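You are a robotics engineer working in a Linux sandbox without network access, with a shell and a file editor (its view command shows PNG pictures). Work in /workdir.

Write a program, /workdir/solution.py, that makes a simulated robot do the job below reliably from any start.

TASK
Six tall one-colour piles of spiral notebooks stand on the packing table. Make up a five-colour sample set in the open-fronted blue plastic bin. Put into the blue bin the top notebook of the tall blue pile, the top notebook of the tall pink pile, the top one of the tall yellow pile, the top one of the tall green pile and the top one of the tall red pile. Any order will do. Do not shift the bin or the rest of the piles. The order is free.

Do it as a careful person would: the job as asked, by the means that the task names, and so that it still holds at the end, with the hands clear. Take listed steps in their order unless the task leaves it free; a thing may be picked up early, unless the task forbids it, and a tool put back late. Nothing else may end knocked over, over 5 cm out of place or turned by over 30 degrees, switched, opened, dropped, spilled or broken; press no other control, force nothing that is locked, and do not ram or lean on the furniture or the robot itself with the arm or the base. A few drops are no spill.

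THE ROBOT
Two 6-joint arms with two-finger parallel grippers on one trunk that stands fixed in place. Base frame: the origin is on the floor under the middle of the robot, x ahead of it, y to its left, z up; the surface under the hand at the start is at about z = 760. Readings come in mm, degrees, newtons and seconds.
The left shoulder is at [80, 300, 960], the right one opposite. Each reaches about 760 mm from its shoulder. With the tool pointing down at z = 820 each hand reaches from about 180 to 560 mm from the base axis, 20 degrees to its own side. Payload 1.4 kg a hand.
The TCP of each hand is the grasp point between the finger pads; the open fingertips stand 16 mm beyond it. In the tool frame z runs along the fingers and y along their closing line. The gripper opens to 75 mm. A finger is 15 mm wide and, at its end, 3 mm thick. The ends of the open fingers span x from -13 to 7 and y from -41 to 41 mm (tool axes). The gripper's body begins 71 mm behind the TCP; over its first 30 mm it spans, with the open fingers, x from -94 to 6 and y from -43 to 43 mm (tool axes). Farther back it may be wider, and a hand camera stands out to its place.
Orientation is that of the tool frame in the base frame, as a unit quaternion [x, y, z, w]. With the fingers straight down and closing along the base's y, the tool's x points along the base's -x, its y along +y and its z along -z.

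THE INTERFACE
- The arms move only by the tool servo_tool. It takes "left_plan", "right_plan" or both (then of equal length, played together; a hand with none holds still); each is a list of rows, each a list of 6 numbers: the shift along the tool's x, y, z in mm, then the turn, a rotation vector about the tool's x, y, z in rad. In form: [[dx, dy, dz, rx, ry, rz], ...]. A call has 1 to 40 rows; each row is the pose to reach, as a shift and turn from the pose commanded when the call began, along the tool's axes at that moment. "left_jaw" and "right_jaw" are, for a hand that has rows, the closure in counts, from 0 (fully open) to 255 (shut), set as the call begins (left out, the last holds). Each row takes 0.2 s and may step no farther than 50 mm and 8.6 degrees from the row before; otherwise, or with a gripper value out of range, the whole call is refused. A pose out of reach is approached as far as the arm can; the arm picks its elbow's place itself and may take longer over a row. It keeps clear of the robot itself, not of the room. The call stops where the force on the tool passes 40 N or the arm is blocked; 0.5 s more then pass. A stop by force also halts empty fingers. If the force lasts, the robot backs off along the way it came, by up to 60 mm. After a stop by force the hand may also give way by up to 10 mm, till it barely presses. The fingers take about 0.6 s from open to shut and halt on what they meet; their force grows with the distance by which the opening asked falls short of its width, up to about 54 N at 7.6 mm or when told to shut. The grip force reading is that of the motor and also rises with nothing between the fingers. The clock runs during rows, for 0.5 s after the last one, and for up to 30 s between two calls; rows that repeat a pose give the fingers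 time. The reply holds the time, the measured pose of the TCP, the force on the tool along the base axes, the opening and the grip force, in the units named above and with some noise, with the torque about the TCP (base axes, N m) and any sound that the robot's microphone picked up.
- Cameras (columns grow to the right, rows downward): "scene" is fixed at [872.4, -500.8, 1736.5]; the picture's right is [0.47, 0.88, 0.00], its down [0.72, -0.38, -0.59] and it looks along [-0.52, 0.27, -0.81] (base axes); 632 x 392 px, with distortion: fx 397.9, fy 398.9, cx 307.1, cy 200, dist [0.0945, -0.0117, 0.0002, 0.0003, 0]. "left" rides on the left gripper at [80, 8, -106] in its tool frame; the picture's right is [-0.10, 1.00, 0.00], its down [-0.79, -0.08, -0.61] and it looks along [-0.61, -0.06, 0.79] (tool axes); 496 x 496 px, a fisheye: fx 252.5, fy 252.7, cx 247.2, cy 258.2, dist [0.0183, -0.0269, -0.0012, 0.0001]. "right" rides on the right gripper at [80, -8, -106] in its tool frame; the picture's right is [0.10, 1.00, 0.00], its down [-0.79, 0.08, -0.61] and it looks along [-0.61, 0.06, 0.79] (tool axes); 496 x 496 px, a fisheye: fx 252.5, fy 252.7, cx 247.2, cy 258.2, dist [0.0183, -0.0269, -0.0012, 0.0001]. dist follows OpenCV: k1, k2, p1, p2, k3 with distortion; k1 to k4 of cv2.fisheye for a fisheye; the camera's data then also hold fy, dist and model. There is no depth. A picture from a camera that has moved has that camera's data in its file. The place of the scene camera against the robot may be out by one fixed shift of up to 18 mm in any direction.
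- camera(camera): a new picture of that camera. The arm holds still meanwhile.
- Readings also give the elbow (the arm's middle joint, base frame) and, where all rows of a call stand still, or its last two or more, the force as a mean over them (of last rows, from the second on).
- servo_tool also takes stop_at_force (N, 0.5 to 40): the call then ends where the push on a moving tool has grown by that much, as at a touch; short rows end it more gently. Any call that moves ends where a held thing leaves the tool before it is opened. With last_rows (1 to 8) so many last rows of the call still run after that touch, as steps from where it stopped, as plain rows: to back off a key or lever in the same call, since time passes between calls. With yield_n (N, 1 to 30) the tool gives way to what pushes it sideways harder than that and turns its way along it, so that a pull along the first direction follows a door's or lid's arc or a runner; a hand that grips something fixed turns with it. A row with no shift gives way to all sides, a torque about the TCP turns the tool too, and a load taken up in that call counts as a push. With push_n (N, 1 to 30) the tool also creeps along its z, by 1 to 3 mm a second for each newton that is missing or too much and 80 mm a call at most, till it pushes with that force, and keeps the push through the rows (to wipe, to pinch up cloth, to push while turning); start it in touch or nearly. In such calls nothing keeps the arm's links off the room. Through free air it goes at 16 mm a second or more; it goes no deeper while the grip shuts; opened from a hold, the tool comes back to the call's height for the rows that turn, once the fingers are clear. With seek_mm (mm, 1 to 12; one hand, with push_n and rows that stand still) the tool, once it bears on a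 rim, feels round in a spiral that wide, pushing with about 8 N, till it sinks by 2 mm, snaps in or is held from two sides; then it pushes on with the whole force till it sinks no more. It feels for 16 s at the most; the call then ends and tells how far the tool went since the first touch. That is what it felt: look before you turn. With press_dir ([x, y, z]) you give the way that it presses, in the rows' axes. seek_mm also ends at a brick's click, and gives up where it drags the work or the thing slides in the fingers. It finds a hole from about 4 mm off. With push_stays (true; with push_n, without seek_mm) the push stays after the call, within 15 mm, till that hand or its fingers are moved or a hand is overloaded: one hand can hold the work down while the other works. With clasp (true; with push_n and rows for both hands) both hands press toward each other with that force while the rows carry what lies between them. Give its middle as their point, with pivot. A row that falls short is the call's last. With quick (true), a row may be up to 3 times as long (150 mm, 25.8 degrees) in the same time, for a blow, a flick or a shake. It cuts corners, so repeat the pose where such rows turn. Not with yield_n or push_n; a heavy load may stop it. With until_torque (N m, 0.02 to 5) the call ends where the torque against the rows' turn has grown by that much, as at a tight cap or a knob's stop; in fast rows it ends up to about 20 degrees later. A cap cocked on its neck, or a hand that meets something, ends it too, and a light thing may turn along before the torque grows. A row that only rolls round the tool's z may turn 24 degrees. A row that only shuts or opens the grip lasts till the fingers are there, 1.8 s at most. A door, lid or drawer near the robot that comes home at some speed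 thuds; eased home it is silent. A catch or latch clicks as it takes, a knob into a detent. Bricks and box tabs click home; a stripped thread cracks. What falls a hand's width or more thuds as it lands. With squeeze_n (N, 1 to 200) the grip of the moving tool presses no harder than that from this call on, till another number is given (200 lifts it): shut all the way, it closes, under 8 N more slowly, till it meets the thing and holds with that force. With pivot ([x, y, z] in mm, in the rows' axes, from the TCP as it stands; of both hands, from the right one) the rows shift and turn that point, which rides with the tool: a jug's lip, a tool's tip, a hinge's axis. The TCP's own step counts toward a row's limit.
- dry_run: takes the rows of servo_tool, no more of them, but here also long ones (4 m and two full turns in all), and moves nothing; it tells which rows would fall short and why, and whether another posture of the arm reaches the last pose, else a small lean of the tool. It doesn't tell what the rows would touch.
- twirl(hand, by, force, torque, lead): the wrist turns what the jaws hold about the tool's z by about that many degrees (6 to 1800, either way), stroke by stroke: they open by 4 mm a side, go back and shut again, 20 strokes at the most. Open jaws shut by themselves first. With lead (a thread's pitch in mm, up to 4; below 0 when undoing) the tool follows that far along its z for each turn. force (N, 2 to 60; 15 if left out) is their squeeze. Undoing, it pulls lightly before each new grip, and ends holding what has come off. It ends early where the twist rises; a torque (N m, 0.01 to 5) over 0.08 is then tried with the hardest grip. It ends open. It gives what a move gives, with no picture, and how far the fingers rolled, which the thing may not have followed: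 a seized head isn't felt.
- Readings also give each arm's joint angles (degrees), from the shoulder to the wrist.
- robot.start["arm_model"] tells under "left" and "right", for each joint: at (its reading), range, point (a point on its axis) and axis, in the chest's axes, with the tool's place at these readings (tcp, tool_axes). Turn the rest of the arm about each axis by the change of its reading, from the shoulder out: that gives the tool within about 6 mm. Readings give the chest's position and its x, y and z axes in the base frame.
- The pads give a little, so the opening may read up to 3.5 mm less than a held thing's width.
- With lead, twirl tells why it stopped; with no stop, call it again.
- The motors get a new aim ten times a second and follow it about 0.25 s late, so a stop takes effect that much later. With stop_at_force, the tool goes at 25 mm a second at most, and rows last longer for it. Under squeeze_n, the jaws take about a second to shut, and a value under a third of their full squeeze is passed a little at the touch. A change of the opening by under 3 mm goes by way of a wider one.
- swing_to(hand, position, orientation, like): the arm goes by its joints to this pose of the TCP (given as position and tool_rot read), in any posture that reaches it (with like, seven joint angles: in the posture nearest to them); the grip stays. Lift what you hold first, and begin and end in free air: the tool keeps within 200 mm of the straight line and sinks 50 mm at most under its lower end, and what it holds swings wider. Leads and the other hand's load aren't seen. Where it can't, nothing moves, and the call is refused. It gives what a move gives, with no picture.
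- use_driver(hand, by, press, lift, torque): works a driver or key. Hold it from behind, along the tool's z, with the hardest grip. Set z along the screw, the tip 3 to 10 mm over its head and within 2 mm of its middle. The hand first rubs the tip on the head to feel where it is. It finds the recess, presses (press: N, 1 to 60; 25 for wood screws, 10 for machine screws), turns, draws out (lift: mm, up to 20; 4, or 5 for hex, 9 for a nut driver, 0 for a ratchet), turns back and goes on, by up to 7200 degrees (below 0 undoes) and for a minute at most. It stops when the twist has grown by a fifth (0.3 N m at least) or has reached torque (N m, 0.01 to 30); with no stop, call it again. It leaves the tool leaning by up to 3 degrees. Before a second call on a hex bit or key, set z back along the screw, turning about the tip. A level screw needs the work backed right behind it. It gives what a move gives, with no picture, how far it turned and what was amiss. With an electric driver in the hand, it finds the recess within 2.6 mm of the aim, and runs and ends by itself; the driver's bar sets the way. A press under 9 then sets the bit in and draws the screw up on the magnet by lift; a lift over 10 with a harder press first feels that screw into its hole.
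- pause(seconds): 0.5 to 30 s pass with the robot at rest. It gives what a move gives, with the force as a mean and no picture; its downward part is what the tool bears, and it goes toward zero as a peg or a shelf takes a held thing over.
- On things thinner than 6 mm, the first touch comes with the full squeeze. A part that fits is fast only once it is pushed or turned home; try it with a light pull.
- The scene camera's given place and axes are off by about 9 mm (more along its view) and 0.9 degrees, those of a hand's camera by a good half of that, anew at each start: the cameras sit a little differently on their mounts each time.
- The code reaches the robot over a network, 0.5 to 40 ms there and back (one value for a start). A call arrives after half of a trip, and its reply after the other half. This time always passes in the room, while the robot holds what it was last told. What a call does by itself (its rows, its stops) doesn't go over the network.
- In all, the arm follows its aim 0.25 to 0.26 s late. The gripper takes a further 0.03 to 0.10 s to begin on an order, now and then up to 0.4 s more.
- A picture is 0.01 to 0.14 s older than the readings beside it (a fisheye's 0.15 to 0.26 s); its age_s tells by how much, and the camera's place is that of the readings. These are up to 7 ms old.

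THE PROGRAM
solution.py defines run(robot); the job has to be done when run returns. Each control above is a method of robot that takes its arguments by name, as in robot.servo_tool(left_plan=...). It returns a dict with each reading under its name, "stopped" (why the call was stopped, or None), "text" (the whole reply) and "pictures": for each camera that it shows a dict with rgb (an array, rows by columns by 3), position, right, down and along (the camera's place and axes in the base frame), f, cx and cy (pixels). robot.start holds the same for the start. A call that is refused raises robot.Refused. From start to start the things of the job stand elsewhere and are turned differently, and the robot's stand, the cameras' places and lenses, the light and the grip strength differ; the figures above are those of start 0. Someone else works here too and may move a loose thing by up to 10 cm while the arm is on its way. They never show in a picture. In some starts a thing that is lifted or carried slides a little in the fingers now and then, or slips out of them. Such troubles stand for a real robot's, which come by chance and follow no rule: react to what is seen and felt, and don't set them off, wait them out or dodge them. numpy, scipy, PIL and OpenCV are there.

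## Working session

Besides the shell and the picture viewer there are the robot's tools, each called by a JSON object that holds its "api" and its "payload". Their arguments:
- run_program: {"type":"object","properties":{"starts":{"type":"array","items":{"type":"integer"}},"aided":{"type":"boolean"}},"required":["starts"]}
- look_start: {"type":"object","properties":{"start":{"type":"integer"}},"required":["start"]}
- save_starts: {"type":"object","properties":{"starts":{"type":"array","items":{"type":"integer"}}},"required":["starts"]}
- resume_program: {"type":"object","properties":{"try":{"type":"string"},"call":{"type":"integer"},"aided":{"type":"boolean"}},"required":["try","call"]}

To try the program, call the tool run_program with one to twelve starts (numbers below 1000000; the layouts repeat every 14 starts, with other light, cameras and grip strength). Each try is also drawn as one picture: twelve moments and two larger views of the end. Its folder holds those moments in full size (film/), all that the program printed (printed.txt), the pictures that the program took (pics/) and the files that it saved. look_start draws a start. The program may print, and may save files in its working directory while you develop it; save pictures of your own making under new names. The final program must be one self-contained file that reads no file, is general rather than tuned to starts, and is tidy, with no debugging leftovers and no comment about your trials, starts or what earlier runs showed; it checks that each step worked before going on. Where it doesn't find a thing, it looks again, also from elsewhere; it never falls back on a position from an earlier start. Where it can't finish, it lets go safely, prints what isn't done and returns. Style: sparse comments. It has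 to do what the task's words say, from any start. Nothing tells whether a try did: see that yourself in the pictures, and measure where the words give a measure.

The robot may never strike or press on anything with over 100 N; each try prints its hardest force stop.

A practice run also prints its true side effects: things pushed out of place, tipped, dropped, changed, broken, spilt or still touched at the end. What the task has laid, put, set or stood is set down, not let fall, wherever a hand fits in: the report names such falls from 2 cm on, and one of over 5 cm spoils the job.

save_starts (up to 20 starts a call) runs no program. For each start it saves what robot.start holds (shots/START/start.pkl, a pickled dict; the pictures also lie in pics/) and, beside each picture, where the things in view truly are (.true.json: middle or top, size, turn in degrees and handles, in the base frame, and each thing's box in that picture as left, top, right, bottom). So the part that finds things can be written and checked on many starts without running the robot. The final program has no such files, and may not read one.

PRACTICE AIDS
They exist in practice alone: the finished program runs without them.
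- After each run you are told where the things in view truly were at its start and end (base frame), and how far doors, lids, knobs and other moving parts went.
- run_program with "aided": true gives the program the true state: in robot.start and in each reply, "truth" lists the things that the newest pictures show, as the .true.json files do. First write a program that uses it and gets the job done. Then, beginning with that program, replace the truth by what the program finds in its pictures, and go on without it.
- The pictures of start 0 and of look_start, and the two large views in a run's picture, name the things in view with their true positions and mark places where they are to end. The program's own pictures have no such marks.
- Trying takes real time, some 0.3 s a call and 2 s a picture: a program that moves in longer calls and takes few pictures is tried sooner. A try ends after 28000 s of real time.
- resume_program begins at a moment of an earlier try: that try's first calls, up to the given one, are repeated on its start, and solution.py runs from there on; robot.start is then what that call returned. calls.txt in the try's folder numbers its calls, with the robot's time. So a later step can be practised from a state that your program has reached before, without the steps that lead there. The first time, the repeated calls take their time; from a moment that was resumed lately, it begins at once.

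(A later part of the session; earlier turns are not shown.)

```bash
cd /workdir/dev && cat plan.py arm.py
```

```text
PINCH_DEPTH, FINGER_TRAVEL, LAYER = 15.5, 33.5, 10.0
NEAR_EDGE, FAR_END = np.array([-62.5, 0.0, -THICK]), np.array([62.5, 0.0, -THICK / 2])
BOOK_BALLS = np.array([(x, y, -4, 5) for x in (-58, -20, 20, 58) for y in (-37, 0, 37)], float)
CHEST = (np.eye(4), np.array([-150.0, -420, 0]), np.array([175.0, 420, 885]))
TABLES = (np.eye(4), np.array([0.0, -1500, 0]), np.array([1500.0, 1500, 825]))

# side: 1 with the camera away from the spiral; pitch: fingers against the cover; skew: fingers within its plane.
Grasp = namedtuple("Grasp", "side pitch skew")
# way: 1 with the foot toward the bin's back wall; swerve: off the bin's axis; face: 1 with the cover up.
Lean = namedtuple("Lean", "way swerve pitch face")
Pick = namedtuple("Pick", "above before edge under shut lifted away")
Place = namedtuple("Place", "hover low down deepest loose lay out lying")


def hand_balls(opening):
    y = opening / 2
    finger = [(4, y + 2, 13, 3), (-10, y + 2, 13, 3), (1, y + 4, -5, 5), (-25, y + 4, -5, 5), (-1, y + 8, -25, 8),
              (-44, y + 8, -25, 8), (-1, y + 13, -42, 8), (-66, y + 13, -42, 8)]
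    finger = np.array(finger + [(x, y + 21, z, 6) for x in (-88, -44, 1) for z in (-56, -68)])
    body = [(x, v, z, 8) for x in (-86, -44, -2) for v in (-37, 37) for z in (-79, -97)]
    behind = [(-44, 0, -115, 37), (-44, 0, -166, 42), (80, 0, -106, 26), (48, 0, -122, 15), (15, 0, -135, 15)]
    return np.vstack([finger, finger * [1, -1, 1, 1], body, behind])


OPEN_HAND, SHUT_HAND = hand_balls(75), hand_balls(THICK)


def carried(T, balls):
    return np.column_stack([apply(T, balls[:, :3]), balls[:, 3]])


def loaded_hand(grip):
    return np.vstack([SHUT_HAND, carried(inv(grip), BOOK_BALLS)])


def clearance(balls, boxes):
    """The least distance in mm from any ball (x, y, z, radius) to any box."""
    least = np.inf
    for frame, low, high in boxes:
        p = apply(inv(frame), balls[:, :3])
        d = np.maximum(low - p, p - high)
        least = min(least, (np.linalg.norm(np.maximum(d, 0), axis=1) + np.minimum(d.max(1), 0) - balls[:, 3]).min())
    return least


def room(kin, tools, balls, boxes):
    """The clearance of the hand and wrist over these tool poses."""
    every = []
    for T in tools:
        _, elbow, pitch, wrist, across, _ = kin.frames(kin.inverse(T))
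        joints = [pitch, 0.75 * pitch + 0.25 * elbow, wrist - 35 * across, wrist - 70 * across]
        every += [carried(T, balls), np.column_stack([joints, [42, 38, 38, 38]])]
    return clearance(np.vstack(every), boxes)


def bin_block(bin_, spare):
    return bin_, np.array([-118 - spare, -75 - spare, -50]), np.array([118 + spare, 75 + spare, BIN_TALL])


def bin_sides(bin_):
    spans = [((-118, 69.5, -50), (150, 130, BIN_TALL)), ((-118, -130, -50), (150, -69.5, BIN_TALL)),
             ((111, -75, -50), (170, 75, BIN_TALL)), ((99, -75, 105), (170, 75, BIN_TALL)),
             ((-135, -75, -50), (-110, 75, BIN_LIP))]
    return [(bin_, np.array(low), np.array(high)) for low, high in spans]


def pile_boxes(books):
    """Keep-out boxes for the piles and for whatever stands beyond the ends of their row."""
    books = [levelled(T) for T in books]
    if not books:
        return [(np.eye(4), np.array([0.0, -1500, 0]), np.array([1500.0, 1500, 940]))]
    boxes = [(T, np.array([-62.5, -45, -300]), np.array([100, 55, 2])) for T in books]
    order = sorted(books, key=lambda T: apply(inv(books[0]), T[:3, 3])[1])
    for T, s in ((order[0], -1), (order[-1], 1)):
        for near, beside, top in ((-55, 75, 30), (-165, 185, 30)):
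            ends = sorted([s * beside, s * 600])
            boxes.append((T, np.array([near, ends[0], -300]), np.array([200, ends[1], top])))
    return boxes


def hold(grasp):
    """The tool in the frame of the notebook that it holds."""
    R = turn(UP, grasp.skew) @ np.array([grasp.side * LEFT, grasp.side * UP, AHEAD]).T
    lead = max(R[0] @ corner for corner in ((6, 0, 16), (-10, 0, 16)))
    at_edge = np.array([-62.5, 4 + 20 * grasp.side, -THICK / 2])
    return pose(R, at_edge + R[:, 2] * (PINCH_DEPTH - lead) / R[0, 2])


def pick_poses(book, grasp):
    """The lower finger goes under the overhang, tips the notebook up about its far edge and pinches it."""
    tipped, grip = spin(LEFT, grasp.pitch, NEAR_EDGE), hold(grasp)
    under = shift(0, 0, -8) @ tipped @ shift(0, 0, FINGER_TRAVEL) @ grip
    raised = np.radians(grasp.pitch + 4)
    shut = shift(LENGTH * (1 - np.cos(raised)), 0, LENGTH * np.sin(raised)) @ tipped @ grip
    return Pick(*[book @ T for T in (shift(-50, 0, 85) @ under, shift(-38, 0, 0) @ under, shift(-20, 0, 0) @ under,
                                     under, shut, shift(-8, 0, 22) @ shut, shift(-60, 0, 55) @ shut)])


def pick_cost(kin, book, grasp, boxes):
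    poses = pick_poses(book, grasp)
    reach = min(kin.margin(T) for T in poses)
    if reach < 3:
        return np.inf
    space = min(room(kin, [poses.above, poses.before], OPEN_HAND, boxes),
                room(kin, [poses.under], OPEN_HAND[OPEN_HAND[:, 2] < -20], boxes))
    return np.inf if space < 0 else 0.5 * max(0, 12 - reach) + 0.4 * max(0, 15 - space)


def place_poses(kin, bin_, stack, grip, lean, boxes):
    """Stands the notebook on its far end in the bin, then lets its near end down on the lower finger.

    `stack` holds the notebooks that lie there, in the bin's frame. Gives the poses and a cost.
    """
    flip = spin(AHEAD, 0 if lean.face > 0 else 180)
    ends = [lean.way * T[0, 3] + 62.5 for T in stack]
    ahead = min([90 - 0.7 * abs(lean.swerve)] + [end - 12 for end in ends[-1:] if end > 70])
    level, lowest = (BIN_FLOOR + LAYER * sum(end + doubt > ahead for end in ends) for doubt in (10, -10))
    lying = shift(lean.way * (ahead - 62.5), 0, level) @ spin(UP, (0 if lean.way > 0 else 180) + lean.swerve)
    foot = bin_ @ lying @ shift(62.5, 0, 0)

    def leaning(pitch, height):
        return foot @ shift(0, 0, height + 4) @ spin(LEFT, pitch) @ flip @ shift(*-FAR_END) @ grip

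    def centring(T, limit):
        return bin_[:3, 1] * np.clip(-apply(inv(bin_) @ T, [-44, 0, -61])[1], -limit, limit)

    aside = centring(leaning(lean.pitch, 0), 12 * max(0, 1 - abs(lean.swerve) / 15))
    down, low = shift(*aside) @ leaning(lean.pitch, 0), shift(*aside / 2) @ leaning(lean.pitch, 35)
    deepest = shift(*bin_[:3, 2] * (lowest - level - 6)) @ down
    reach = min(kin.margin(down), kin.margin(low))
    if reach < 3:
        return None, np.inf
    hovers = [shift(*-15 * foot[:3, 0]) @ leaning(lean.pitch - flatter, BIN_TALL - level + 22)
              for flatter in (0, 8, 16, 24, 32)]
    hover = max(hovers, key=lambda T: min(kin.margin(T), 12))
    entry = [between(hover, low, share) for share in (0, 0.25, 0.5, 0.75, 1)] + [down]
    reach = min(reach, *[kin.margin(T) for T in entry[:4]])
    if reach < 3:
        return None, np.inf
    axis, _, normal = (foot @ spin(LEFT, lean.pitch))[:3, :3].T
    loose = shift(*8 * axis + centring(down, 8)) @ down
    boxes = boxes + bin_sides(bin_)
    space = min(room(kin, entry, loaded_hand(grip), boxes),
                room(kin, [loose], OPEN_HAND, boxes) - 3)
    if space < 4:
        return None, np.inf

    def near_end(pitch):
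        return (foot @ spin(LEFT, pitch))[:3, 0] * -LENGTH

    lay, out, drop = [], [shift(*-38 * axis) @ loose], near_end(lean.pitch - 15)[2]
    for pitch in np.arange(lean.pitch - 20, 7, -5):
        end = near_end(pitch)
        overlap = np.clip((end[2] - 14) / -axis[2], 8, 22)
        T = shift(*end - near_end(lean.pitch) + FINGER_TRAVEL * normal + (overlap - PINCH_DEPTH) * axis) @ down
        T = shift(*centring(T, 14)) @ T
        free = shift(*-(overlap + 14) * axis) @ T
        risen = shift(0, 0, max(10, bin_[2, 3] + BIN_TALL + 15 - free[2, 3])) @ free
        if min(kin.margin(P) for P in (T, free, risen)) < 2 or room(kin, [T, free, risen], OPEN_HAND, boxes) < 13:
            break
        lay, out, drop = lay + [T], [free, risen], end[2]
    cost = 0.5 * max(0, 12 - reach) + 0.6 * max(0, 14 - space) + 0.06 * drop + 0.1 * (level - lowest)
    lying = shift(*aside @ bin_[:3, :3]) @ lying @ shift(0, 0, 6) @ flip @ shift(0, 0, 4)
    return Place(hover, low, down, deepest, loose, lay, out + [hover], lying), cost


GRASPS = sorted(((side < 0) + 0.2 * abs(pitch - 25) + 0.15 * abs(skew) + 0.003 * skew ** 2, Grasp(side, pitch, skew))
                for side, pitch, skew in product((1, -1), (15, 20, 25, 30, 35), (0, 10, -10, 20, -20, 30, -30)))
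LEANS = sorted((0.15 * abs(swerve) + 0.06 * abs(pitch - 58) + 3 * (face < 0), Lean(way, swerve, pitch, face))
               for way, swerve, pitch, face in product((1, -1), (0, 8, -8, 16, -16, 24, -24),
                                                       (42, 50, 58, 66, 74), (1, -1)))


def best_place(kin, bin_, stack, grip, boxes, limit=np.inf):
    best = None, None, limit
    for base, lean in LEANS:
        if base >= best[2]:
            break
        poses, cost = place_poses(kin, bin_, stack, grip, lean, boxes)
        if base + cost < best[2]:
            best = lean, poses, base + cost
    return best


def route(kin, start, goal, balls, boxes):
    """A path through joint space, arched as much as it takes to stay clear."""
    needed = min(25, room(kin, [kin.forward(start), kin.forward(goal)], balls, boxes) - 2)
    for arch in (0, 5, 10, 16, 24, 32):
        def joints(share):
            q = start + (goal - start) * share + np.sin(np.pi * share) * np.array([0, -arch, 0, 0, 0, 0])
            return np.clip(q, kin.LOW, kin.HIGH)

        path = [kin.forward(joints(share)) for share in np.linspace(0, 1, 25)]
        if room(kin, path, balls, boxes) >= needed:
            steps = np.array([gap(A, B) for A, B in zip(path, path[1:])]).max(0)
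            rows = int(np.ceil(1.5 * 24 * max(steps[0] / 40, steps[1] / 7))) + 1
            t = np.arange(1, rows + 1) / rows
            return [joints(share) for share in t * t * (3 - 2 * t)]
    return None


class Setback(Exception):
    """A step did not work out."""


class Arm:
    """Follows the commanded joints (`aim`) and the measured ones (`joints`); soft joints keep the two apart."""

    def __init__(self, robot, side):
        self.robot, self.side = robot, side
        self.motors, self.kin = Kinematics(side), Kinematics(side)
        self.read(robot.start)
        self.aim, self.sag = self.joints, np.zeros(6)
        self.camera = HandCamera(robot.start["pictures"][side], self.now)
        self.camera.view(robot.start["pictures"][side], self.now, self.opening)
        self.sightings, self.way_out = [], []
        self.load, self.way_in = None, None

    @property
    def now(self):
        return self.kin.forward(self.joints)

    @property
    def lag(self):
        return self.aim - self.joints

    @property
    def friction(self):
        """Degrees by which each joint trails its aim while it turns, on top of its sag."""
        reach = np.linalg.norm((self.now[:3, 3] - self.kin.foot)[:2])
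        return np.array([0.17, 0.2 + 0.001 * reach, 0.3, 0.25, 0.15, 0.2])

    @property
    def rest(self):
        return self.kin.forward(np.array([30 if self.side == "left" else -30, -5, 95, 60, 0, 0]))

    def lookout(self, yaw):
        return self.kin.forward(np.array([yaw if self.side == "left" else -yaw, 0, 82, 82, 0, 0]))

    def read(self, reply):
        self.joints = self.motors.inverse(reading(reply, self.side))
        self.opening = reply[self.side + "_finger_gap"]

    def play(self, path, jaw=None):
        for first in range(0, len(path), 40):
            part = np.clip(path[first:first + 40], Kinematics.LOW + 0.5, Kinematics.HIGH - 0.5)
            start, before = inv(self.motors.forward(self.aim)), self.joints
            last_step = part[-1] - np.vstack([self.aim, part])[-3:][0]
            rows = [six(start @ self.motors.forward(q)).tolist() for q in part]
            order = {self.side + "_plan": rows} | ({} if jaw is None else {self.side + "_jaw": jaw})
            try:
                reply = self.robot.servo_tool(**order)
            except self.robot.Refused as refusal:
                raise Setback(f"the {self.side} arm refused a move: {refusal}") from None
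            self.read(reply)
            self.aim = self.joints if reply["stopped"] else part[-1]
            turned = self.joints - before
            self.sag = np.where((np.abs(turned) > 0.3) & (turned * last_step > 0),
                                self.lag - self.friction * np.sign(turned),
                                np.clip(self.sag, self.lag - self.friction, self.lag + self.friction))
            if reply["stopped"]:
                raise Setback(f"the {self.side} arm {reply['stopped']}")
            if self.load is not None and jaw is None and not self.holds():
                self.load = None
                raise Setback("the notebook has left the fingers")

    def grip(self, jaw, rows=4):
        self.play([self.aim] * rows, jaw)

    def holds(self):
        return 5 < self.opening < 12

    def glide(self, *goals, step=20.0, lag=None, jaw=None):
        """Straight lines through the goals, with the aim ahead of each joint by as much as it will trail."""
        lag = self.lag if lag is None else lag
        q, friction, path = self.aim - lag, self.friction, []
        for start, goal in zip((self.kin.forward(q),) + goals, goals):
            far, angle = gap(start, goal)
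            rows = int(max(far / step, angle / 5)) + 1
            for row in range(1, rows + 1):
                change = self.kin.inverse(between(start, goal, row / rows)) - q
                lag = lag + (self.sag + friction * np.sign(change) - lag) * (1 - np.exp(-np.abs(change) / 0.2))
                q = q + change
                path.append(q + lag)
        self.play(path + path[-1:], jaw)

    def settle(self, goal, within, step=20.0, tries=4):
        for _ in range(tries):
            if max(gap(self.now, goal)) < within:
                return
            self.glide(goal, step=step)
        if gap(self.now, goal)[0] > within + 5:
            raise Setback(f"the {self.side} arm does not get where it should")

    def travel(self, goal, boxes):
        self.withdraw()
        balls = OPEN_HAND if self.load is None else loaded_hand(self.load)
        for rise in (0, 30, 40):
            if rise:
                self.glide(shift(0, 0, rise) @ self.now)
            path = route(self.kin, self.joints, self.kin.inverse(goal), balls, boxes)
            if path is not None:
                return self.play(np.array(path + path[-1:]) + self.lag)
        raise Setback(f"the {self.side} arm has no clear way")

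    def withdraw(self):
        """Leaves a tight spot by the way laid out for that, and opens a hand that holds nothing."""
        way, self.way_out = self.way_out, []
        if not self.holds():
            self.load = None
        if way:
            self.glide(*way, step=15)
        if self.load is None and self.opening < 70:
            self.grip(0)

    def look(self):
        picture = self.robot.camera(camera=self.side)["pictures"][self.side]
        self.joints = self.motors.inverse(View(picture).T @ inv(self.camera.given))
        return self.camera.view(picture, self.now, self.opening)

    def learn(self, seen, expected, spread):
        """Refits the joints' bias to things seen where they are roughly known; gives `seen` under the new bias."""
        relative = inv(self.now) @ seen
        self.sightings.append((self.joints, relative, expected, spread))

        def misses(bias):
            each = [offset(known, self.motors.forward(q + bias) @ T) / s for q, T, known, s in self.sightings]
            return np.concatenate(each + [bias / 3])

        self.kin.bias = least_squares(misses, self.kin.bias, bounds=(-8, 8), loss="soft_l1").x
        return self.now @ relative
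```

```bash
cd /workdir/dev && cat job.py; cat dbg.py
```

```text
PILE_TOP = 912.0
TRIES, LIFTS = 3, 4


def side_by_side(A, B):
    x, y, _ = apply(inv(A), B[:3, 3])
    return 70 < abs(y) < 560 and abs(x) < 25 + 0.12 * abs(y) and gap(levelled(A), levelled(B))[1] < 21


def find_piles(view):
    """The top notebook of each pile in a wide view; those that stand in one row count more."""
    found = {c: notebook_places(view, c, (550, 0), 700, [PILE_TOP], range(-90, 91, 10), 3) for c in HUES}

    def merit(colour, score, T):
        beside = [max([s for s, other in found[c] if side_by_side(T, other)], default=0) for c in HUES if c != colour]
        return score + 0.3 * sum(beside)

    best = {c: max([(merit(c, s, T), T) for s, T in found[c]], key=lambda f: f[0], default=(0, None)) for c in HUES}
    return {c: T for c, (score, T) in best.items() if score > 1.0}


def notebook_near(view, colour, guess, radius):
    """The best fit within this radius, from one start after another until a fit is beyond doubt."""
    def starts():
        headings = heading_of(guess) + np.array([-10, 0, 10])
        for rise in (0, -10, 10, -20, 20, -32, 32):
            for _, T in notebook_places(view, colour, guess[:2, 3], radius, [guess[2, 3] + rise], headings, 1):
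                yield T
        for x, y in product((0, -18, 18), repeat=2):
            yield guess @ shift(x, y)

    best = guess, 0.0
    for start in starts():
        T, score = fit_notebook(view, colour, start, [30, 30, 30, 5, 5, 10])
        if score < 0.35 or cover_colour(view, T) != colour:
            continue
        T, score = fit_notebook(view, colour, T, [30, 30, 30, 5, 5, 10], scales=(1.4, 1.1, 0.8))
        score -= 0.02 * max(0, gap(T, levelled(T))[1] - 7) + 0.01 * max(0, abs(T[2, 3] - PILE_TOP) - 35)
        best = max(best, (T, score), key=lambda fit: fit[1])
        if best[1] > 0.72:
            break
    return best


def standing(bin_):
    return pose(turn(UP, heading_of(bin_)), [bin_[0, 3], bin_[1, 3], BENCH])


def bin_near(view, guess, radius, spread):
    """The bin within this radius; it counts as unmoved unless another place fits clearly better."""
    steps = np.arange(-radius, radius + 1, 45)
    T, score = best_bin(view, [guess @ shift(x, y) for x in steps for y in steps], spread)
    if radius and T is not None:
        T, score = best_bin(view, [standing(T) @ spin(UP, deg) for deg in (-12, 0, 12)], spread)
    unmoved = best_bin(view, [guess], [3, 3, 2, 0.5, 0.5, 1], rough=())
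    return unmoved if unmoved[1] > max(0.6, score - 0.08) else (T, score)


def bin_anywhere(view, books):
    """The best bin in a wide view; blue things out of reach, among the piles or half out of sight don't count."""
    def possible(point, spare):
        within = np.hypot(point[0] - 80, abs(point[1]) - 300) < 720 + spare
        return within and (not books or clearance(np.r_[point, 70][None], pile_boxes(books.values())) > -spare)

    def in_sight(T):
        return sample(view.free, view.project(apply(T, bin_walls()))).mean() > 0.5

    spread = [60, 60, 15, 3, 3, 40] if view.fisheye else [60, 60, 10, 1, 1, 40]
    fits = [best_bin(view, [pose(turn(UP, heading), spot) for heading in range(0, 360, 30)], spread)
            for spot in blue_spots(view) if possible(spot, 80)]
    return max([(T, score) for T, score in fits if score and possible(T[:3, 3], 0) and in_sight(T)],
               key=lambda fit: fit[1], default=(None, 0.0))


@contextmanager
def reported(what):
    try:
        yield
    except (Setback, np.linalg.LinAlgError, cv2.error) as setback:
        print(f"{what}: {setback}")
        note("SETBACK", what, setback)


class Job:
    def __init__(self, robot):
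        self.robot = robot
        self.arms = [Arm(robot, "left"), Arm(robot, "right")]
        self.active = None
        self.bin, self.hover, self.stack = None, None, []
        self.books, self.from_afar, self.tried = {}, set(), []
        self.waiting, self.done = list(HUES), []
        self.lifted_from = {}
        self.lookouts = cycle(product(self.arms, (15, -20, -55)))

    def scene(self):
        return View(self.robot.camera(camera="scene")["pictures"]["scene"])

    def boxes(self):
        return pile_boxes(self.books.values()) + [CHEST]

    def travel(self, arm, goal):
        if self.active is not arm:
            self.park()
        self.active = arm
        arm.travel(goal, self.boxes() + [TABLES] + ([] if self.bin is None else [bin_block(self.bin, 20)]))

    def park(self):
        if self.active:
            self.travel(self.active, self.active.rest)
        self.active = None

    def views(self, hands_only):
        """Pictures from one place after another; the hands go on from where their last search ended."""
        if not hands_only:
            self.park()
            yield self.scene()
        for arm, yaw in islice(self.lookouts, 6):
            if arm.load is None:
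                self.travel(arm, arm.lookout(yaw))
                yield arm.look()

    def survey(self):
        for arm in self.arms:
            self.active = arm
            arm.way_out = [shift(0, 0, 90) @ arm.now]
            self.park()
        view = self.scene()
        self.books = find_piles(view)
        self.from_afar = set(self.books)
        T, score = bin_anywhere(view, self.books)
        note("survey", score, list(self.books))
        if score > 0.55:
            self.bin = standing(T)

    def find_bin(self, hands_only=False):
        for view in self.views(hands_only):
            T, score = bin_anywhere(view, self.books)
            note("find_bin", score)
            if score > 0.55:
                self.bin = standing(T)
                return view
        raise Setback("the bin is nowhere to be seen")

    def find_pile(self, colour):
        for view in self.views(hands_only=False):
            found = find_piles(view)
            note("find_pile", list(found))
            if colour in found and (colour not in self.books or gap(found[colour], self.books[colour])[0] > 40):
                self.books = found | self.books | {colour: found[colour]}
                return
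        raise Setback("its pile is nowhere to be seen")

    def see_bin(self, arm, guess, radius):
        view = arm.look()
        T, score = bin_near(view, guess, radius, [10, 10, 3, 0.6, 0.6, 4] if arm.sightings else [30, 30, 12, 3, 3, 10])
        note("bin", score, offset(guess, T) if T is not None else None)
        if score < 0.5:
            T, score = bin_anywhere(view, self.books)
            note("anywhere", score)
        if score < 0.5:
            self.find_bin(hands_only=not arm.sightings)
            raise Setback("the bin was not where it had seemed to be")
        far, angle = gap(T, guess)
        same = angle < 12 and far < (40 if arm.sightings else 80)
        T = arm.learn(T, self.bin if same else standing(T), np.array([20, 20, 4, 2, 2, 4]))
        view.T = arm.now @ arm.camera.mount
        self.bin = standing(T)
        note("   bias", arm.kin.bias, offset(self.bin, T))
        return T, view

    def choose(self, colour):
        """The arm, grasp and placing that suit both this notebook and the bin best."""
        boxes, places = self.boxes(), {}
        best, least = None, np.inf
        for (base, grasp), arm in product(GRASPS, self.arms):
            base += 1.5 * (self.active not in (None, arm))
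            base += 2 * sum((c == colour and a is arm) * (1 + (g == grasp)) for c, a, g in self.tried)
            if base >= least or arm.holds():
                continue
            cost = base + pick_cost(arm.kin, self.books[colour], grasp, boxes + [bin_block(self.bin, 20)])
            key = arm, grasp.side, grasp.skew
            if cost < least and key not in places:
                places[key] = best_place(arm.kin, self.bin, self.stack, hold(grasp), boxes, least - base)
            if cost < least and places[key][0] and cost + places[key][2] < least:
                best, least = (arm, grasp, places[key][1]), cost + places[key][2]
        if best is None:
            found = find_piles(self.find_bin(hands_only=True))
            self.books |= {c: found[c] for c in self.from_afar & found.keys()}
            raise Setback("no arm reaches both the notebook and the bin")
        note("choose", best[0].side, best[1], least)
        return best

    def approach(self, colour):
        """Brings a hand above the notebook and finds it there."""
        if self.bin is None:
            self.find_bin()
        if colour not in self.books:
            self.find_pile(colour)
        for _ in range(5):
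            guess = self.books[colour]
            arm, grasp, placing = self.choose(colour)
            self.hover = placing.hover
            if not arm.sightings:
                self.travel(arm, shift(0, 0, 20) @ self.hover)
                self.see_bin(arm, self.bin, 90)
                continue
            self.travel(arm, pick_poses(guess, grasp).above)
            view = arm.look()
            book, score = notebook_near(view, colour, guess, 60)
            if score < 0.62:
                book, score = notebook_near(view, colour, guess, 160)
            note("above", colour, arm.side, grasp, score, offset(guess, book))
            if score < 0.62:
                self.tried.append((colour, arm, grasp))
                self.find_pile(colour)
                continue
            if gap(guess, book)[0] < 70:
                book = arm.learn(book, guess, np.array([20, 20, 12, 3, 3, 5]))
                view.T = arm.now @ arm.camera.mount
            note("   bias", arm.kin.bias, offset(guess, book), book[:3, 3])
            self.update_piles(view, colour, book)
            if gap(guess, book)[0] < 50 and pick_cost(arm.kin, book, grasp, [bin_block(self.bin, 10)]) < 7:
                return arm, grasp, book
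        raise Setback("no steady view of the notebook")

    def update_piles(self, view, colour, book):
        error = shift(*(book - self.books[colour])[:2, 3])
        if colour in self.from_afar and np.linalg.norm(error[:3, 3]) < 60:
            for other in self.from_afar:
                self.books[other] = error @ self.books[other]
        self.from_afar.discard(colour)
        self.books[colour] = levelled(book)
        for other in HUES.keys() - self.books.keys():
            T, score = notebook_near(view, other, levelled(book), 250)
            note("other", other, score, T[:3, 3])
            if score > 0.55 and side_by_side(book, T):
                self.books[other] = levelled(T)

    def sight(self, arm, colour, book):
        view = arm.look()
        seen, score = fit_notebook(view, colour, book, [10, 10, 10, 3, 3, 4])
        if score < 0.74:
            note("WEAK", score, offset(book, seen))
            seen, score = max((seen, score), notebook_near(view, colour, book, 45), key=lambda fit: fit[1])
        note("sight", score, offset(book, seen))
        if score < 0.65:
            raise Setback("lost sight of the notebook")
        return seen

    def one_layer_down(self, colour, book):
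        """Whether this is the notebook that lay under one that has been lifted and lost."""
        if colour not in self.lifted_from:
            return False
        arm, joints, relative = self.lifted_from[colour]
        ahead, _, above = apply(inv(levelled(arm.kin.forward(joints) @ relative)), book[:3, 3])
        note("again", ahead, above)
        return above < -LAYER / 2 and ahead > 0

    def pinch(self, colour):
        """Creeps up on the notebook, looking again at each stop, and shuts the fingers on its near end."""
        arm, grasp, book = self.approach(colour)
        self.tried.append((colour, arm, grasp))
        for stage, within, steady in (("before", 4, 14), ("edge", 2, 7)):
            for _ in range(3):
                poses = pick_poses(book, grasp)
                arm.way_out = [shift(*-8 * book[:3, 0]) @ poses.before, poses.above]
                arm.settle(getattr(poses, stage), within, step=5 * within)
                book, before = self.sight(arm, colour, book), book
                note(stage, offset(getattr(poses, stage), arm.now))
                if gap(book, before)[0] < steady:
                    break
            else:
                raise Setback("the notebook shows in a new place each time")
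        if self.one_layer_down(colour, book):
            self.waiting.remove(colour)
            raise Setback("the notebook is no longer on its pile")
        sighting = arm, arm.joints, inv(arm.now) @ book
        for _ in range(2):
            poses = pick_poses(book, grasp)
            arm.settle(poses.under, 2.5, step=8)
            pushed = apply(inv(book) @ self.sight(arm, colour, book), NEAR_EDGE) - NEAR_EDGE
            note("under", pushed, offset(poses.under, arm.now))
            if pushed[0] > 10 or abs(pushed[2]) > 6:
                raise Setback("the finger did not get under the notebook")
            if pushed[0] < 3.5:
                break
            book = book @ shift(min(pushed[0], 6))
        arm.way_out.insert(0, poses.under)
        arm.settle(poses.shut, 3, step=8)
        arm.grip(255)
        note("gap", arm.opening)
        if arm.opening > THICK and not arm.holds():
            arm.grip(0)
            raise Setback("the fingers met more than one notebook")
        arm.way_out = [poses.lifted, poses.away]
        if not arm.holds():
            raise Setback("the fingers missed the notebook")
        self.tried.pop()
        self.lifted_from[colour] = sighting
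        arm.load, arm.way_in = hold(grasp), [arm.kin.inverse(T) for T in poses]
        return arm

    def lift(self, colour):
        for _ in range(LIFTS):
            arm = self.pinch(colour)
            with reported(colour):
                arm.withdraw()
            held(arm, "away")
            if arm.holds():
                return arm
        raise Setback("the notebook keeps slipping out of the fingers")

    def put_back(self, arm):
        poses = Pick(*map(arm.kin.forward, arm.way_in))
        self.travel(arm, poses.away)
        arm.settle(poses.lifted, 4)
        arm.settle(poses.shut, 3, step=8)
        arm.grip(0)
        arm.load, arm.way_out = None, [poses.under, poses.before, poses.above]

    def placing(self, arm, bin_):
        lean, poses, _ = best_place(arm.kin, bin_, self.stack, arm.load, self.boxes())
        if poses is None:
            raise Setback("this hand does not get into the bin")
        note(lean, len(poses.lay))
        return lean, poses

    def place(self, arm):
        """Stands the notebook in the bin, loosens the grip and lets the notebook down on the lower finger."""
        self.travel(arm, self.placing(arm, self.bin)[1].hover)
        bin_, _ = self.see_bin(arm, self.bin, 90)
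        lean, poses = self.placing(arm, bin_)
        if gap(arm.now, poses.hover)[0] > 45:
            self.travel(arm, poses.hover)
            bin_, _ = self.see_bin(arm, bin_, 0)
            poses = place_poses(arm.kin, bin_, self.stack, arm.load, lean, self.boxes())[0] or poses
        arm.settle(poses.hover, 6)
        self.hover, arm.way_out = poses.hover, [poses.hover]
        arm.settle(poses.low, 5)
        close, _ = self.see_bin(arm, bin_, 0)
        if gap(close, bin_)[0] > 25:
            raise Setback("the bin has moved")
        poses = place_poses(arm.kin, close, self.stack, arm.load, lean, self.boxes())[0] or poses
        arm.way_out.insert(0, poses.low)
        arm.settle(shift(0, 0, 16) @ poses.down, 3, step=10)
        arm.glide(shift(0, 0, 6) @ poses.down, step=4)
        lag, sag = arm.lag, arm.sag
        with reported("setting down"):
            arm.glide(poses.deepest, step=3)
        note("deepest", (arm.now - poses.down)[:3, 3], poses.lying[2, 3] + 750)
        held(arm, "down")
        arm.sag = sag
        arm.glide(poses.loose, step=4, lag=lag, jaw=200)
        arm.load, arm.way_out = None, poses.out
        self.stack.append(shift(15 * lean.way) @ poses.lying)
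        arm.grip(0, 3)
        if poses.lay:
            arm.glide(*poses.lay, step=8)
            note("laid", offset(poses.lay[-1], arm.now))

    def lies_in_bin(self, arm, colour):
        for rise in (0, 40, 80):
            with reported("looking into the bin"):
                if gap(arm.now, shift(0, 0, rise) @ self.hover)[0] > 25:
                    self.travel(arm, shift(0, 0, rise) @ self.hover)
                bin_, view = self.see_bin(arm, self.bin, 45)
                note("area", area_in_bin(view, colour, bin_))
                if area_in_bin(view, colour, bin_) > 25:
                    return True
        return False

    def transfer(self, colour):
        arm = self.lift(colour)
        placed = len(self.stack)
        for _ in range(TRIES):
            with reported(colour):
                self.place(arm)
            if not arm.holds():
                break
        else:
            return self.put_back(arm)
        if len(self.stack) > placed:
            self.waiting.remove(colour)
        arm.withdraw()
        if not self.lies_in_bin(arm, colour):
            raise Setback("the notebook does not show in the bin")
        self.done.append(colour)
        if colour in self.waiting:
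            self.waiting.remove(colour)
            self.stack.append(shift(0, 0, BIN_FLOOR + LAYER * (len(self.stack) + 1)))

    def work(self):
        tries = dict.fromkeys(HUES, 0)
        while any(tries[colour] < TRIES for colour in self.waiting):
            colour = min(self.waiting, key=lambda c: (tries[c], c not in self.books))
            tries[colour] += 1
            with reported(colour):
                self.transfer(colour)

    def finish(self):
        for arm in self.arms:
            if arm.holds():
                with reported("putting back"):
                    self.put_back(arm)
        with reported("parking"):
            self.park()
        missing = [colour for colour in HUES if colour not in self.done]
        print("Not seen in the bin: " + ", ".join(missing) if missing else "All five notebooks lie in the bin.")


def run(robot):
    job = Job(robot)
    with reported("surveying"):
        job.survey()
    job.work()
    job.finish()


import pickle, traceback, time
np.set_printoptions(precision=1, suppress=True, linewidth=200)
LOG = []; WALL=[0,0]; T0=time.time()
def note(*a):
    print(file=open('notes.txt','a'), *[('%.2f' % x if isinstance(x, float) else tuple(x) if isinstance(x, tuple) else x) for x in a], flush=True)
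def held(arm, tag):
    arm.look(); r = LOG[-1][1]
    for u in r.get('truth', []):
        if u['name'] == 'spiral notebook' and 10 < u['tilt'] < 170: note('  true', tag, u['centre'], u['tilt'], u['foot_top_z'], apply(inv(arm.now), u['centre']))
class Spy:
    def __init__(self, robot): self.robot, self.start, self.Refused = robot, robot.start, robot.Refused
    def servo_tool(self, **k):
        t=time.time(); r = self.robot.servo_tool(**k); WALL[0]+=time.time()-t; LOG.append(('move', dict({a: b for a, b in r.items() if a != 'pictures'}, order=k)))
        for a in r:
            if 'reach' in a or 'sound' in a or 'heard' in a: note('!!', r['t'], a, r[a])
        if r['stopped']: note('!! STOP', r['t'], r['stopped'])
        return r
    def camera(self, **k):
        t=time.time(); r = self.robot.camera(**k); WALL[1]+=time.time()-t; LOG.append(('look', r))
        for u in r.get('truth', []):
            if u['name'] == 'parts bin':
                key = (u['centre'], u['yaw'])
                if key != getattr(self, 'bin', None): note('  true bin', key)
                self.bin = key
        return r
_play = Arm.play
def play(self, *a):
    try: return _play(self, *a)
    finally: LOG[-1][1].update(aim=self.aim, joints=self.joints, side=self.side)
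Arm.play = play
_run = run
def run(robot):
    spy = Spy(robot)
    try: _run(spy)
    except Exception as e:
        note(traceback.format_exc()); print(repr(e))
        for c in ('scene', 'left', 'right'): spy.camera(camera=c)
    note('wall', time.time()-T0, WALL, time.process_time())
    pickle.dump([('start', robot.start)] + LOG, open('log.pkl', 'wb'))
```

```bash
cd /workdir/dev && for f in t23.py sw.py t75.py t76.py t77.py t78.py t80.py t51.py t56.py; do echo "#### $f"; cat $f; done
```

```text
#### t23.py
import sys,glob
exec(open('kin.py').read()+open('cam.py').read()+open('see.py').read()+open('plan.py').read()+open('arm.py').read()+open('job.py').read()+open('util.py').read())
def mk(d):
    v=View.__new__(View); v.__dict__=dict(d); v.free=v.free.astype(np.float32); return v
if __name__=='__main__':
  for f in sorted(glob.glob('../tmp/fits_*.pkl'))[int(sys.argv[1])::2]:
    line=f[-12:-4]
    for o in pickle.load(open(f,'rb')):
        kind='L' if o['guess'][2,3]<850 else 'O' if o['arg']==250 else 'A' if o['call']=='notebook_near' else 'f'
        if kind in 'LO': continue
        T,s=globals()[o['call']](mk(o['view']),o['colour'],o['guess'],o['arg']); d=np.linalg.norm(apply(T,NEAR_EDGE)-apply(o['T'],NEAR_EDGE))
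        line+=(' |'+o['colour'][0] if kind=='A' else '')+' %2.0f'%(100*s)+('(%2.0f,%.0fmm)'%(100*o['score'],d) if d>1.5 or abs(s-o['score'])>0.04 else '')
    print(line)
#### sw.py
def swivelled(grip, deg):
    return grip @ spin(LEFT, -deg, (-2.0, 0.0, 8.0))


def swivel_scores(view, tool, grip, angles):
    image = np.log(blur(view.rgb, 0.7) + 12)
    spiral = apply(grip @ inv(tool), view.T[:3, 3])[1] < 0
    near, off = (-38.0, 41.0) if spiral else (41.0, -35.0)

    def ending(book, corners, inward):
        """How clearly a smooth strip ends at each of these corners."""
        uv, inner = view.project(apply(book, corners)), view.project(apply(book, corners + inward))
        along = (inner - uv) / np.linalg.norm(inner - uv, axis=1, keepdims=True)
        line = uv[:, None] + along[:, None] * np.array([-2, 2, 6, 10, 14])[:, None]
        change = np.stack([np.linalg.norm(np.diff(sample(image, line + k * along[:, None, ::-1] * [1, -1]), axis=1), axis=-1) for k in (-1.5, 1.5)])
        return np.log((np.minimum(change[..., 0].min(0), P[0]) + P[1]) / (change[..., 1:].mean((0, 2)) + P[2]))

    sway, slide = np.arange(-9, 9.1, 1.5), np.arange(-4, 11.0)
    tips = np.array([(62.5, near, -4 + s) for s in sway])
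    heels = np.array([(-62.5 + s, off, -4 + z) for s in slide for z in (-1.5, 0, 1.5)])
    out = []
    for deg in angles:
        book = tool @ inv(swivelled(grip, deg))
        out.append([(ending(book, tips, [-20, 0, 0]) - (sway / P[3]) ** 2).max(),
                    (ending(book, heels, [0, np.sign(near) * 10, 0]) - ((heels[:, 0] + 62.5 - P[5]) / P[4]) ** 2).max()])
    return np.sum(out, 1)
P = [0.5, 0.03, 0.12, 8, 7, 2.5]
#### t75.py
__name__='x'; exec(open('t23.py').read()); exec(open('sw.py').read())
H=pickle.load(open('../tmp/held_high.pkl','rb'))
A=np.arange(-24,45,1.0); SW=np.arange(-9,9.1,1.5)
def feats(view,tool,grip):
    image=np.log(blur(view.rgb,0.8)+12)
    spiral=apply(grip@inv(tool),view.T[:3,3])[1]<0
    y,off,half=(-38.0,41.0,5.0) if spiral else (41.0,-35.0,4.0)
    books=np.array([tool@inv(swivelled(grip,d)) for d in A])
    def px(p): return view.project(np.einsum('aij,...j->a...i',books[:,:3,:3],p)+books[:,:3,3].reshape((len(A),)+(1,)*(p.ndim-1)+(3,)))
    def S(uv): return sample(image,uv.reshape(len(A),-1,2)).reshape(uv.shape[:-1]+(3,))
    ends=px(np.array([[[(x,y,-4+s+side*half) for side in (-1,1)] for x,s in ((-52,0.1*w),(62.5,w))] for w in SW]))
    near,far=ends[:,:,0],ends[:,:,1]
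    run=(far-near).mean(2); L=np.linalg.norm(run,axis=-1); ahead=run/L[...,None]
    ac=far[:,:,1]-far[:,:,0]; ac/=np.linalg.norm(ac,axis=-1,keepdims=True)
    rims=near[:,:,None]+(far-near)[:,:,None]*np.linspace(0,1,50)[:,None,None]
    outw=1.8*np.stack([-ac,ac],2)[:,:,None]
    side=np.linalg.norm(S(rims-outw)-S(rims+outw),axis=-1)
    mid=S(rims.mean(3)); own=np.median(mid[:,:,:16],2)[:,:,None]
    def alike(c,a=0.12,b=0.7): d=c-own; return np.exp(-d.var(-1)/a**2-(d.mean(-1)/b)**2)
    al=alike(mid); edged=np.minimum(side/0.25,1).mean(-1)
    t=np.array([3,-2,-6,-10,-14.])[:,None]
    tipl=far.mean(2)[:,:,None]+ahead[:,:,None]*t
    prof=np.stack([S(tipl+k*ac[:,:,None]) for k in (-1.5,1.5)])
    ch=np.linalg.norm(np.diff(prof,axis=3),axis=-1)
    tr=far[:,:,None]+ahead[:,:,None,None]*np.arange(-14,-1,2.)[:,None,None]
    tside=np.linalg.norm(S(tr-outw)-S(tr+outw),axis=-1).mean(2)
    br=tr+18*ahead[:,:,None,None]
    bside=np.linalg.norm(S(br-outw)-S(br+outw),axis=-1).mean(2)
    slide=np.arange(-4,11.)
    heels=np.array([(-62.5+s,off,-4+z) for s in slide for z in (-1.5,0,1.5)])
    uv,inner=px(heels),px(heels+[0,np.sign(y)*10,0]); al_=(inner-uv)/np.linalg.norm(inner-uv,axis=-1,keepdims=True)
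    line=uv[:,:,None]+al_[:,:,None]*np.array([-2,2,6,10,14])[:,None]
    hc=np.stack([np.linalg.norm(np.diff(S(line+k*al_[:,:,None,::-1]*[1,-1]),axis=2),axis=-1) for k in (-1.5,1.5)])
    heel=(np.log((np.minimum(hc[...,0].min(0),0.5)+0.03)/(hc[...,1:].mean((0,3))+0.12))-((heels[:,0]+60)/7)**2).max(1)
    F=dict(L=L/20,ae=L/20*(al*edged).mean(-1),a=L/20*al.mean(-1),e=L/20*edged.mean(-1),la=L/20*np.log(al+0.05).mean(-1),
      tip=np.log(np.minimum(ch[...,0].min(0),0.6)+0.05),rough=np.log(ch[...,1:].mean((0,3))+0.1),heel=heel[:,None]+0*L,sway=(SW/8)**2+0*L,
      beyond=alike(prof.mean(0)[:,:,:1])[...,0],tipalike=alike(prof.mean(0)[:,:,1:]).mean(-1),tside=np.log(np.minimum(tside,0.6)+0.05).mean(-1),bside=np.log(np.minimum(bside,0.6)+0.05).mean(-1),
      wander=L/20*np.minimum(np.linalg.norm(mid-np.median(mid,2)[:,:,None],axis=-1),1).mean(-1))
    return F
seen=set(); X=[]
for h in H:
    key=(h['run'],h['k']); h['away']=key not in seen and h['run'][:3]!='020'; seen.add(key)
    v=View(h['pic']); v.T=h['mount']; F=feats(v,np.eye(4),hold(Grasp(*h['grasp']))); X.append(np.stack(list(F.values()),-1).astype(np.float32))
pickle.dump((np.array(X),list(F),[{k:h[k] for k in ('run','i','k','grasp','away')} for h in H]),open('../tmp/feat.pkl','wb'))
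#### t76.py
import pickle,sys,numpy as np
from scipy.optimize import minimize
from scipy.special import logsumexp
X,names,H=pickle.load(open('../tmp/feat.pkl','rb')); A=np.arange(-24,45,1.0)
known={('020_start155',80):26,('020_start155',90):34,('020_start155',92):34,('020_start155',101):-16,('013_start110',21):8,('013_start110',23):8}
lab=np.array([known.get((h['run'],h['i']),0) for h in H]); ok=np.abs(A[None]-lab[:,None])<=5
def fit(use,show=False):
    Z=X[...,[names.index(u) for u in use]].astype(float)
    def f(w):
        s=Z@w; a=logsumexp(s,(1,2),keepdims=True); s2=np.where(ok[:,:,None],s,-1e9); b=logsumexp(s2,(1,2),keepdims=True)
        l=(a-b).ravel(); wt=1/(1+l/3)
        g=np.einsum('n,nas,nask->k',wt,np.exp(s-a)-np.exp(s2-b),Z)
        return (3*np.log1p(l/3)).sum()+0.1*w@w,g+0.2*w
    r=minimize(f,np.zeros(len(use)),jac=True,method='L-BFGS-B',options=dict(maxiter=60)); s=(Z@r.x).max(2)
    est=A[s.argmax(1)]; margin=np.where(ok,s,-99).max(1)-np.where(np.abs(A[None]-lab[:,None])>8,s,-99).max(1)
    print('%.1f'%r.fun,dict(zip(use,r.x.round(1).tolist())),'bad',(margin<0).sum(),'close',(margin<2).sum())
    if show:
        print([(h['run'][9:],h['i'],h['away']*'A',int(e),round(float(m),1)) for h,e,m in zip(H,est,margin) if m<2])
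        print([(h['run'][9:],h['i'],int(e),round(float(m),1)) for h,e,m,l in zip(H,est,margin,lab) if l])
        pickle.dump(np.c_[est,margin],open('../tmp/res.pkl','wb'))
    return r.fun
for a in sys.argv[1:]: fit(names if a=='all' else a.split(','),True)
#### t77.py
__name__='x'; exec(open('t23.py').read())
rows=[]
for f in sorted(glob.glob('../tmp/set_*.pkl')):
    run=f[11:-4]; L=pickle.load(open('../runs/%s/log.pkl'%run,'rb'))
    for o in pickle.load(open(f,'rb')):
        side=list(L[o['i']][1]['pictures'])[0]
        v=mk(o['view']); rgb=blur(v.rgb,2.0)
        body=np.median(rgb[385:440,215:280].reshape(-1,3),0)
        rr,cc=np.indices(v.free.shape); disc=np.hypot(rr-258,cc-247)<250
        p=rgb[disc]; p=p[(p.max(1)<235)&(p.min(1)>30)]; lg=np.log(p); lg-=lg.mean(1,keepdims=True)
        m=np.zeros(3)
        for _ in range(5): w=np.exp(-((lg-m)**2).sum(1)/0.12**2); m=w@lg/w.sum()
        hue=None
        if o['score']>0.7:
            uv=v.project(apply(o['T'],np.mgrid[-50:51:4.0,-24:38:4.0,0:1].reshape(3,-1).T))[None]
            hue=np.median(sample(v.rgb,uv)[0],0)
        rows.append(dict(run=run,side=side,colour=o['colour'],body=body,mode=m,cover=hue,i=o['i']))
pickle.dump(rows,open('../tmp/wb.pkl','wb'))
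#### t78.py
import pickle,numpy as np
np.set_printoptions(precision=2,suppress=True,linewidth=200)
R=pickle.load(open('../tmp/wb.pkl','rb'))
def hue(c): r,g,b=c; return np.degrees(np.arctan2(0.866*(g-b),r-(g+b)/2))%360
for key in sorted({(r['run'],r['side']) for r in R}):
    S=[r for r in R if (r['run'],r['side'])==key]
    b=np.log([r['body'] for r in S]); b-=b[:,1:2]; m=np.array([r['mode'] for r in S]); m-=m[:,1:2]
    print(key[0][9:],key[1][0],len(S),'body',np.median(b,0)[::2],b.std(0)[::2],'mode',np.median(m,0)[::2],m.std(0)[::2],{c[0]:round(float(np.median([hue(r['cover']) for r in S if r['colour']==c and r['cover'] is not None]))) for c in ('blue','pink','yellow','green') if any(r['colour']==c and r['cover'] is not None for r in S)})
#### t80.py
__name__='x'; exec(open('t23.py').read())
cv2.setNumThreads(1)
FLOOR=0
def tint(view, hue, core, rim):
    rgb=blur(view.rgb, 0.5)
    off, strength = off_hue(rgb, hue)
    burnt=np.clip((np.median(rgb,-1)-238)/12,0,1)*np.clip(strength/15,0,1)
    strength=np.maximum(strength,FLOOR*burnt)
    return (strength * np.clip((rim - off) / (rim - core), 0, 1)).astype(np.float32)
O=[o for o in pickle.load(open('../tmp/set_021_start148.pkl','rb')) if o['colour']=='yellow']
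ref=[o for o in O if o['i']==158][0]['T']
for FLOOR in (70,100,130):
  for i in (66,140,158,160):
    o=[o for o in O if o['i']==i][0]; v=mk(o['view'])
    T,s=fit_notebook(v,'yellow',ref,[10,10,10,3,3,4]); T2,s2=notebook_near(v,'yellow',o['guess'],60); print(FLOOR,i,round(s,2),offset(ref,T),round(s2,2),offset(ref,T2))
#### t51.py
import pickle,glob,sys
import numpy as np
from replay import replay
for d in sorted(glob.glob('/workdir/runs/%s'%sys.argv[1]))[int(sys.argv[2])::2]:
    run=d.split('/')[-1]; obs=[]; depth=[0]
    L0=pickle.load(open(d+'/log.pkl','rb'))
    def hook(G,r):
        for name in ('notebook_near','fit_notebook'):
            def wrap(f,name):
                def g(view,c,guess,*a,**k):
                    depth[0]+=1
                    T,sc=f(view,c,guess,*a,**k)
                    depth[0]-=1
                    if depth[0]==0:
                        v=dict(view.__dict__); v['free']=v['free']>0.5
                        obs.append(dict(i=r.i,view=v,colour=c,guess=guess.copy(),T=T,score=sc,call=name,arg=a[0],truth=L0[r.i][1].get('truth'),truth0=L0[0][1].get('truth')))
                    return T,sc
                return g
            G[name]=wrap(G[name],name)
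    replay(run,hook)
    pickle.dump(obs,open('/workdir/tmp/set_%s.pkl'%run,'wb')); print(run,len(obs),flush=True)
#### t56.py
__name__='x'; exec(open('t23.py').read())
import time
cv2.setNumThreads(1)
R=pickle.load(open('../tmp/ref%s.pkl'%sys.argv[1],'rb'))
def miss(T,o): return np.linalg.norm(apply(T,NEAR_EDGE)-apply(o['ref'],NEAR_EDGE))
rng=np.random.default_rng(1); res=[]; t=time.time()
for o in R:
    if o['call']!='notebook_near': continue
    v=mk(o['view'])
    T,s=notebook_near(v,o['colour'],o['guess'],60); res.append((miss(T,o),s))
    if miss(T,o)>5 or s<0.68: print(o['run'],o['i'],o['colour'],'miss %.1f score %.2f ref %.2f'%(miss(T,o),s,o['rs']),o['guess'][2,3].round(),T[2,3].round(),o['ref'][2,3].round())
print(len(res),np.percentile(res,[5,50,95],axis=0),time.time()-t)
```

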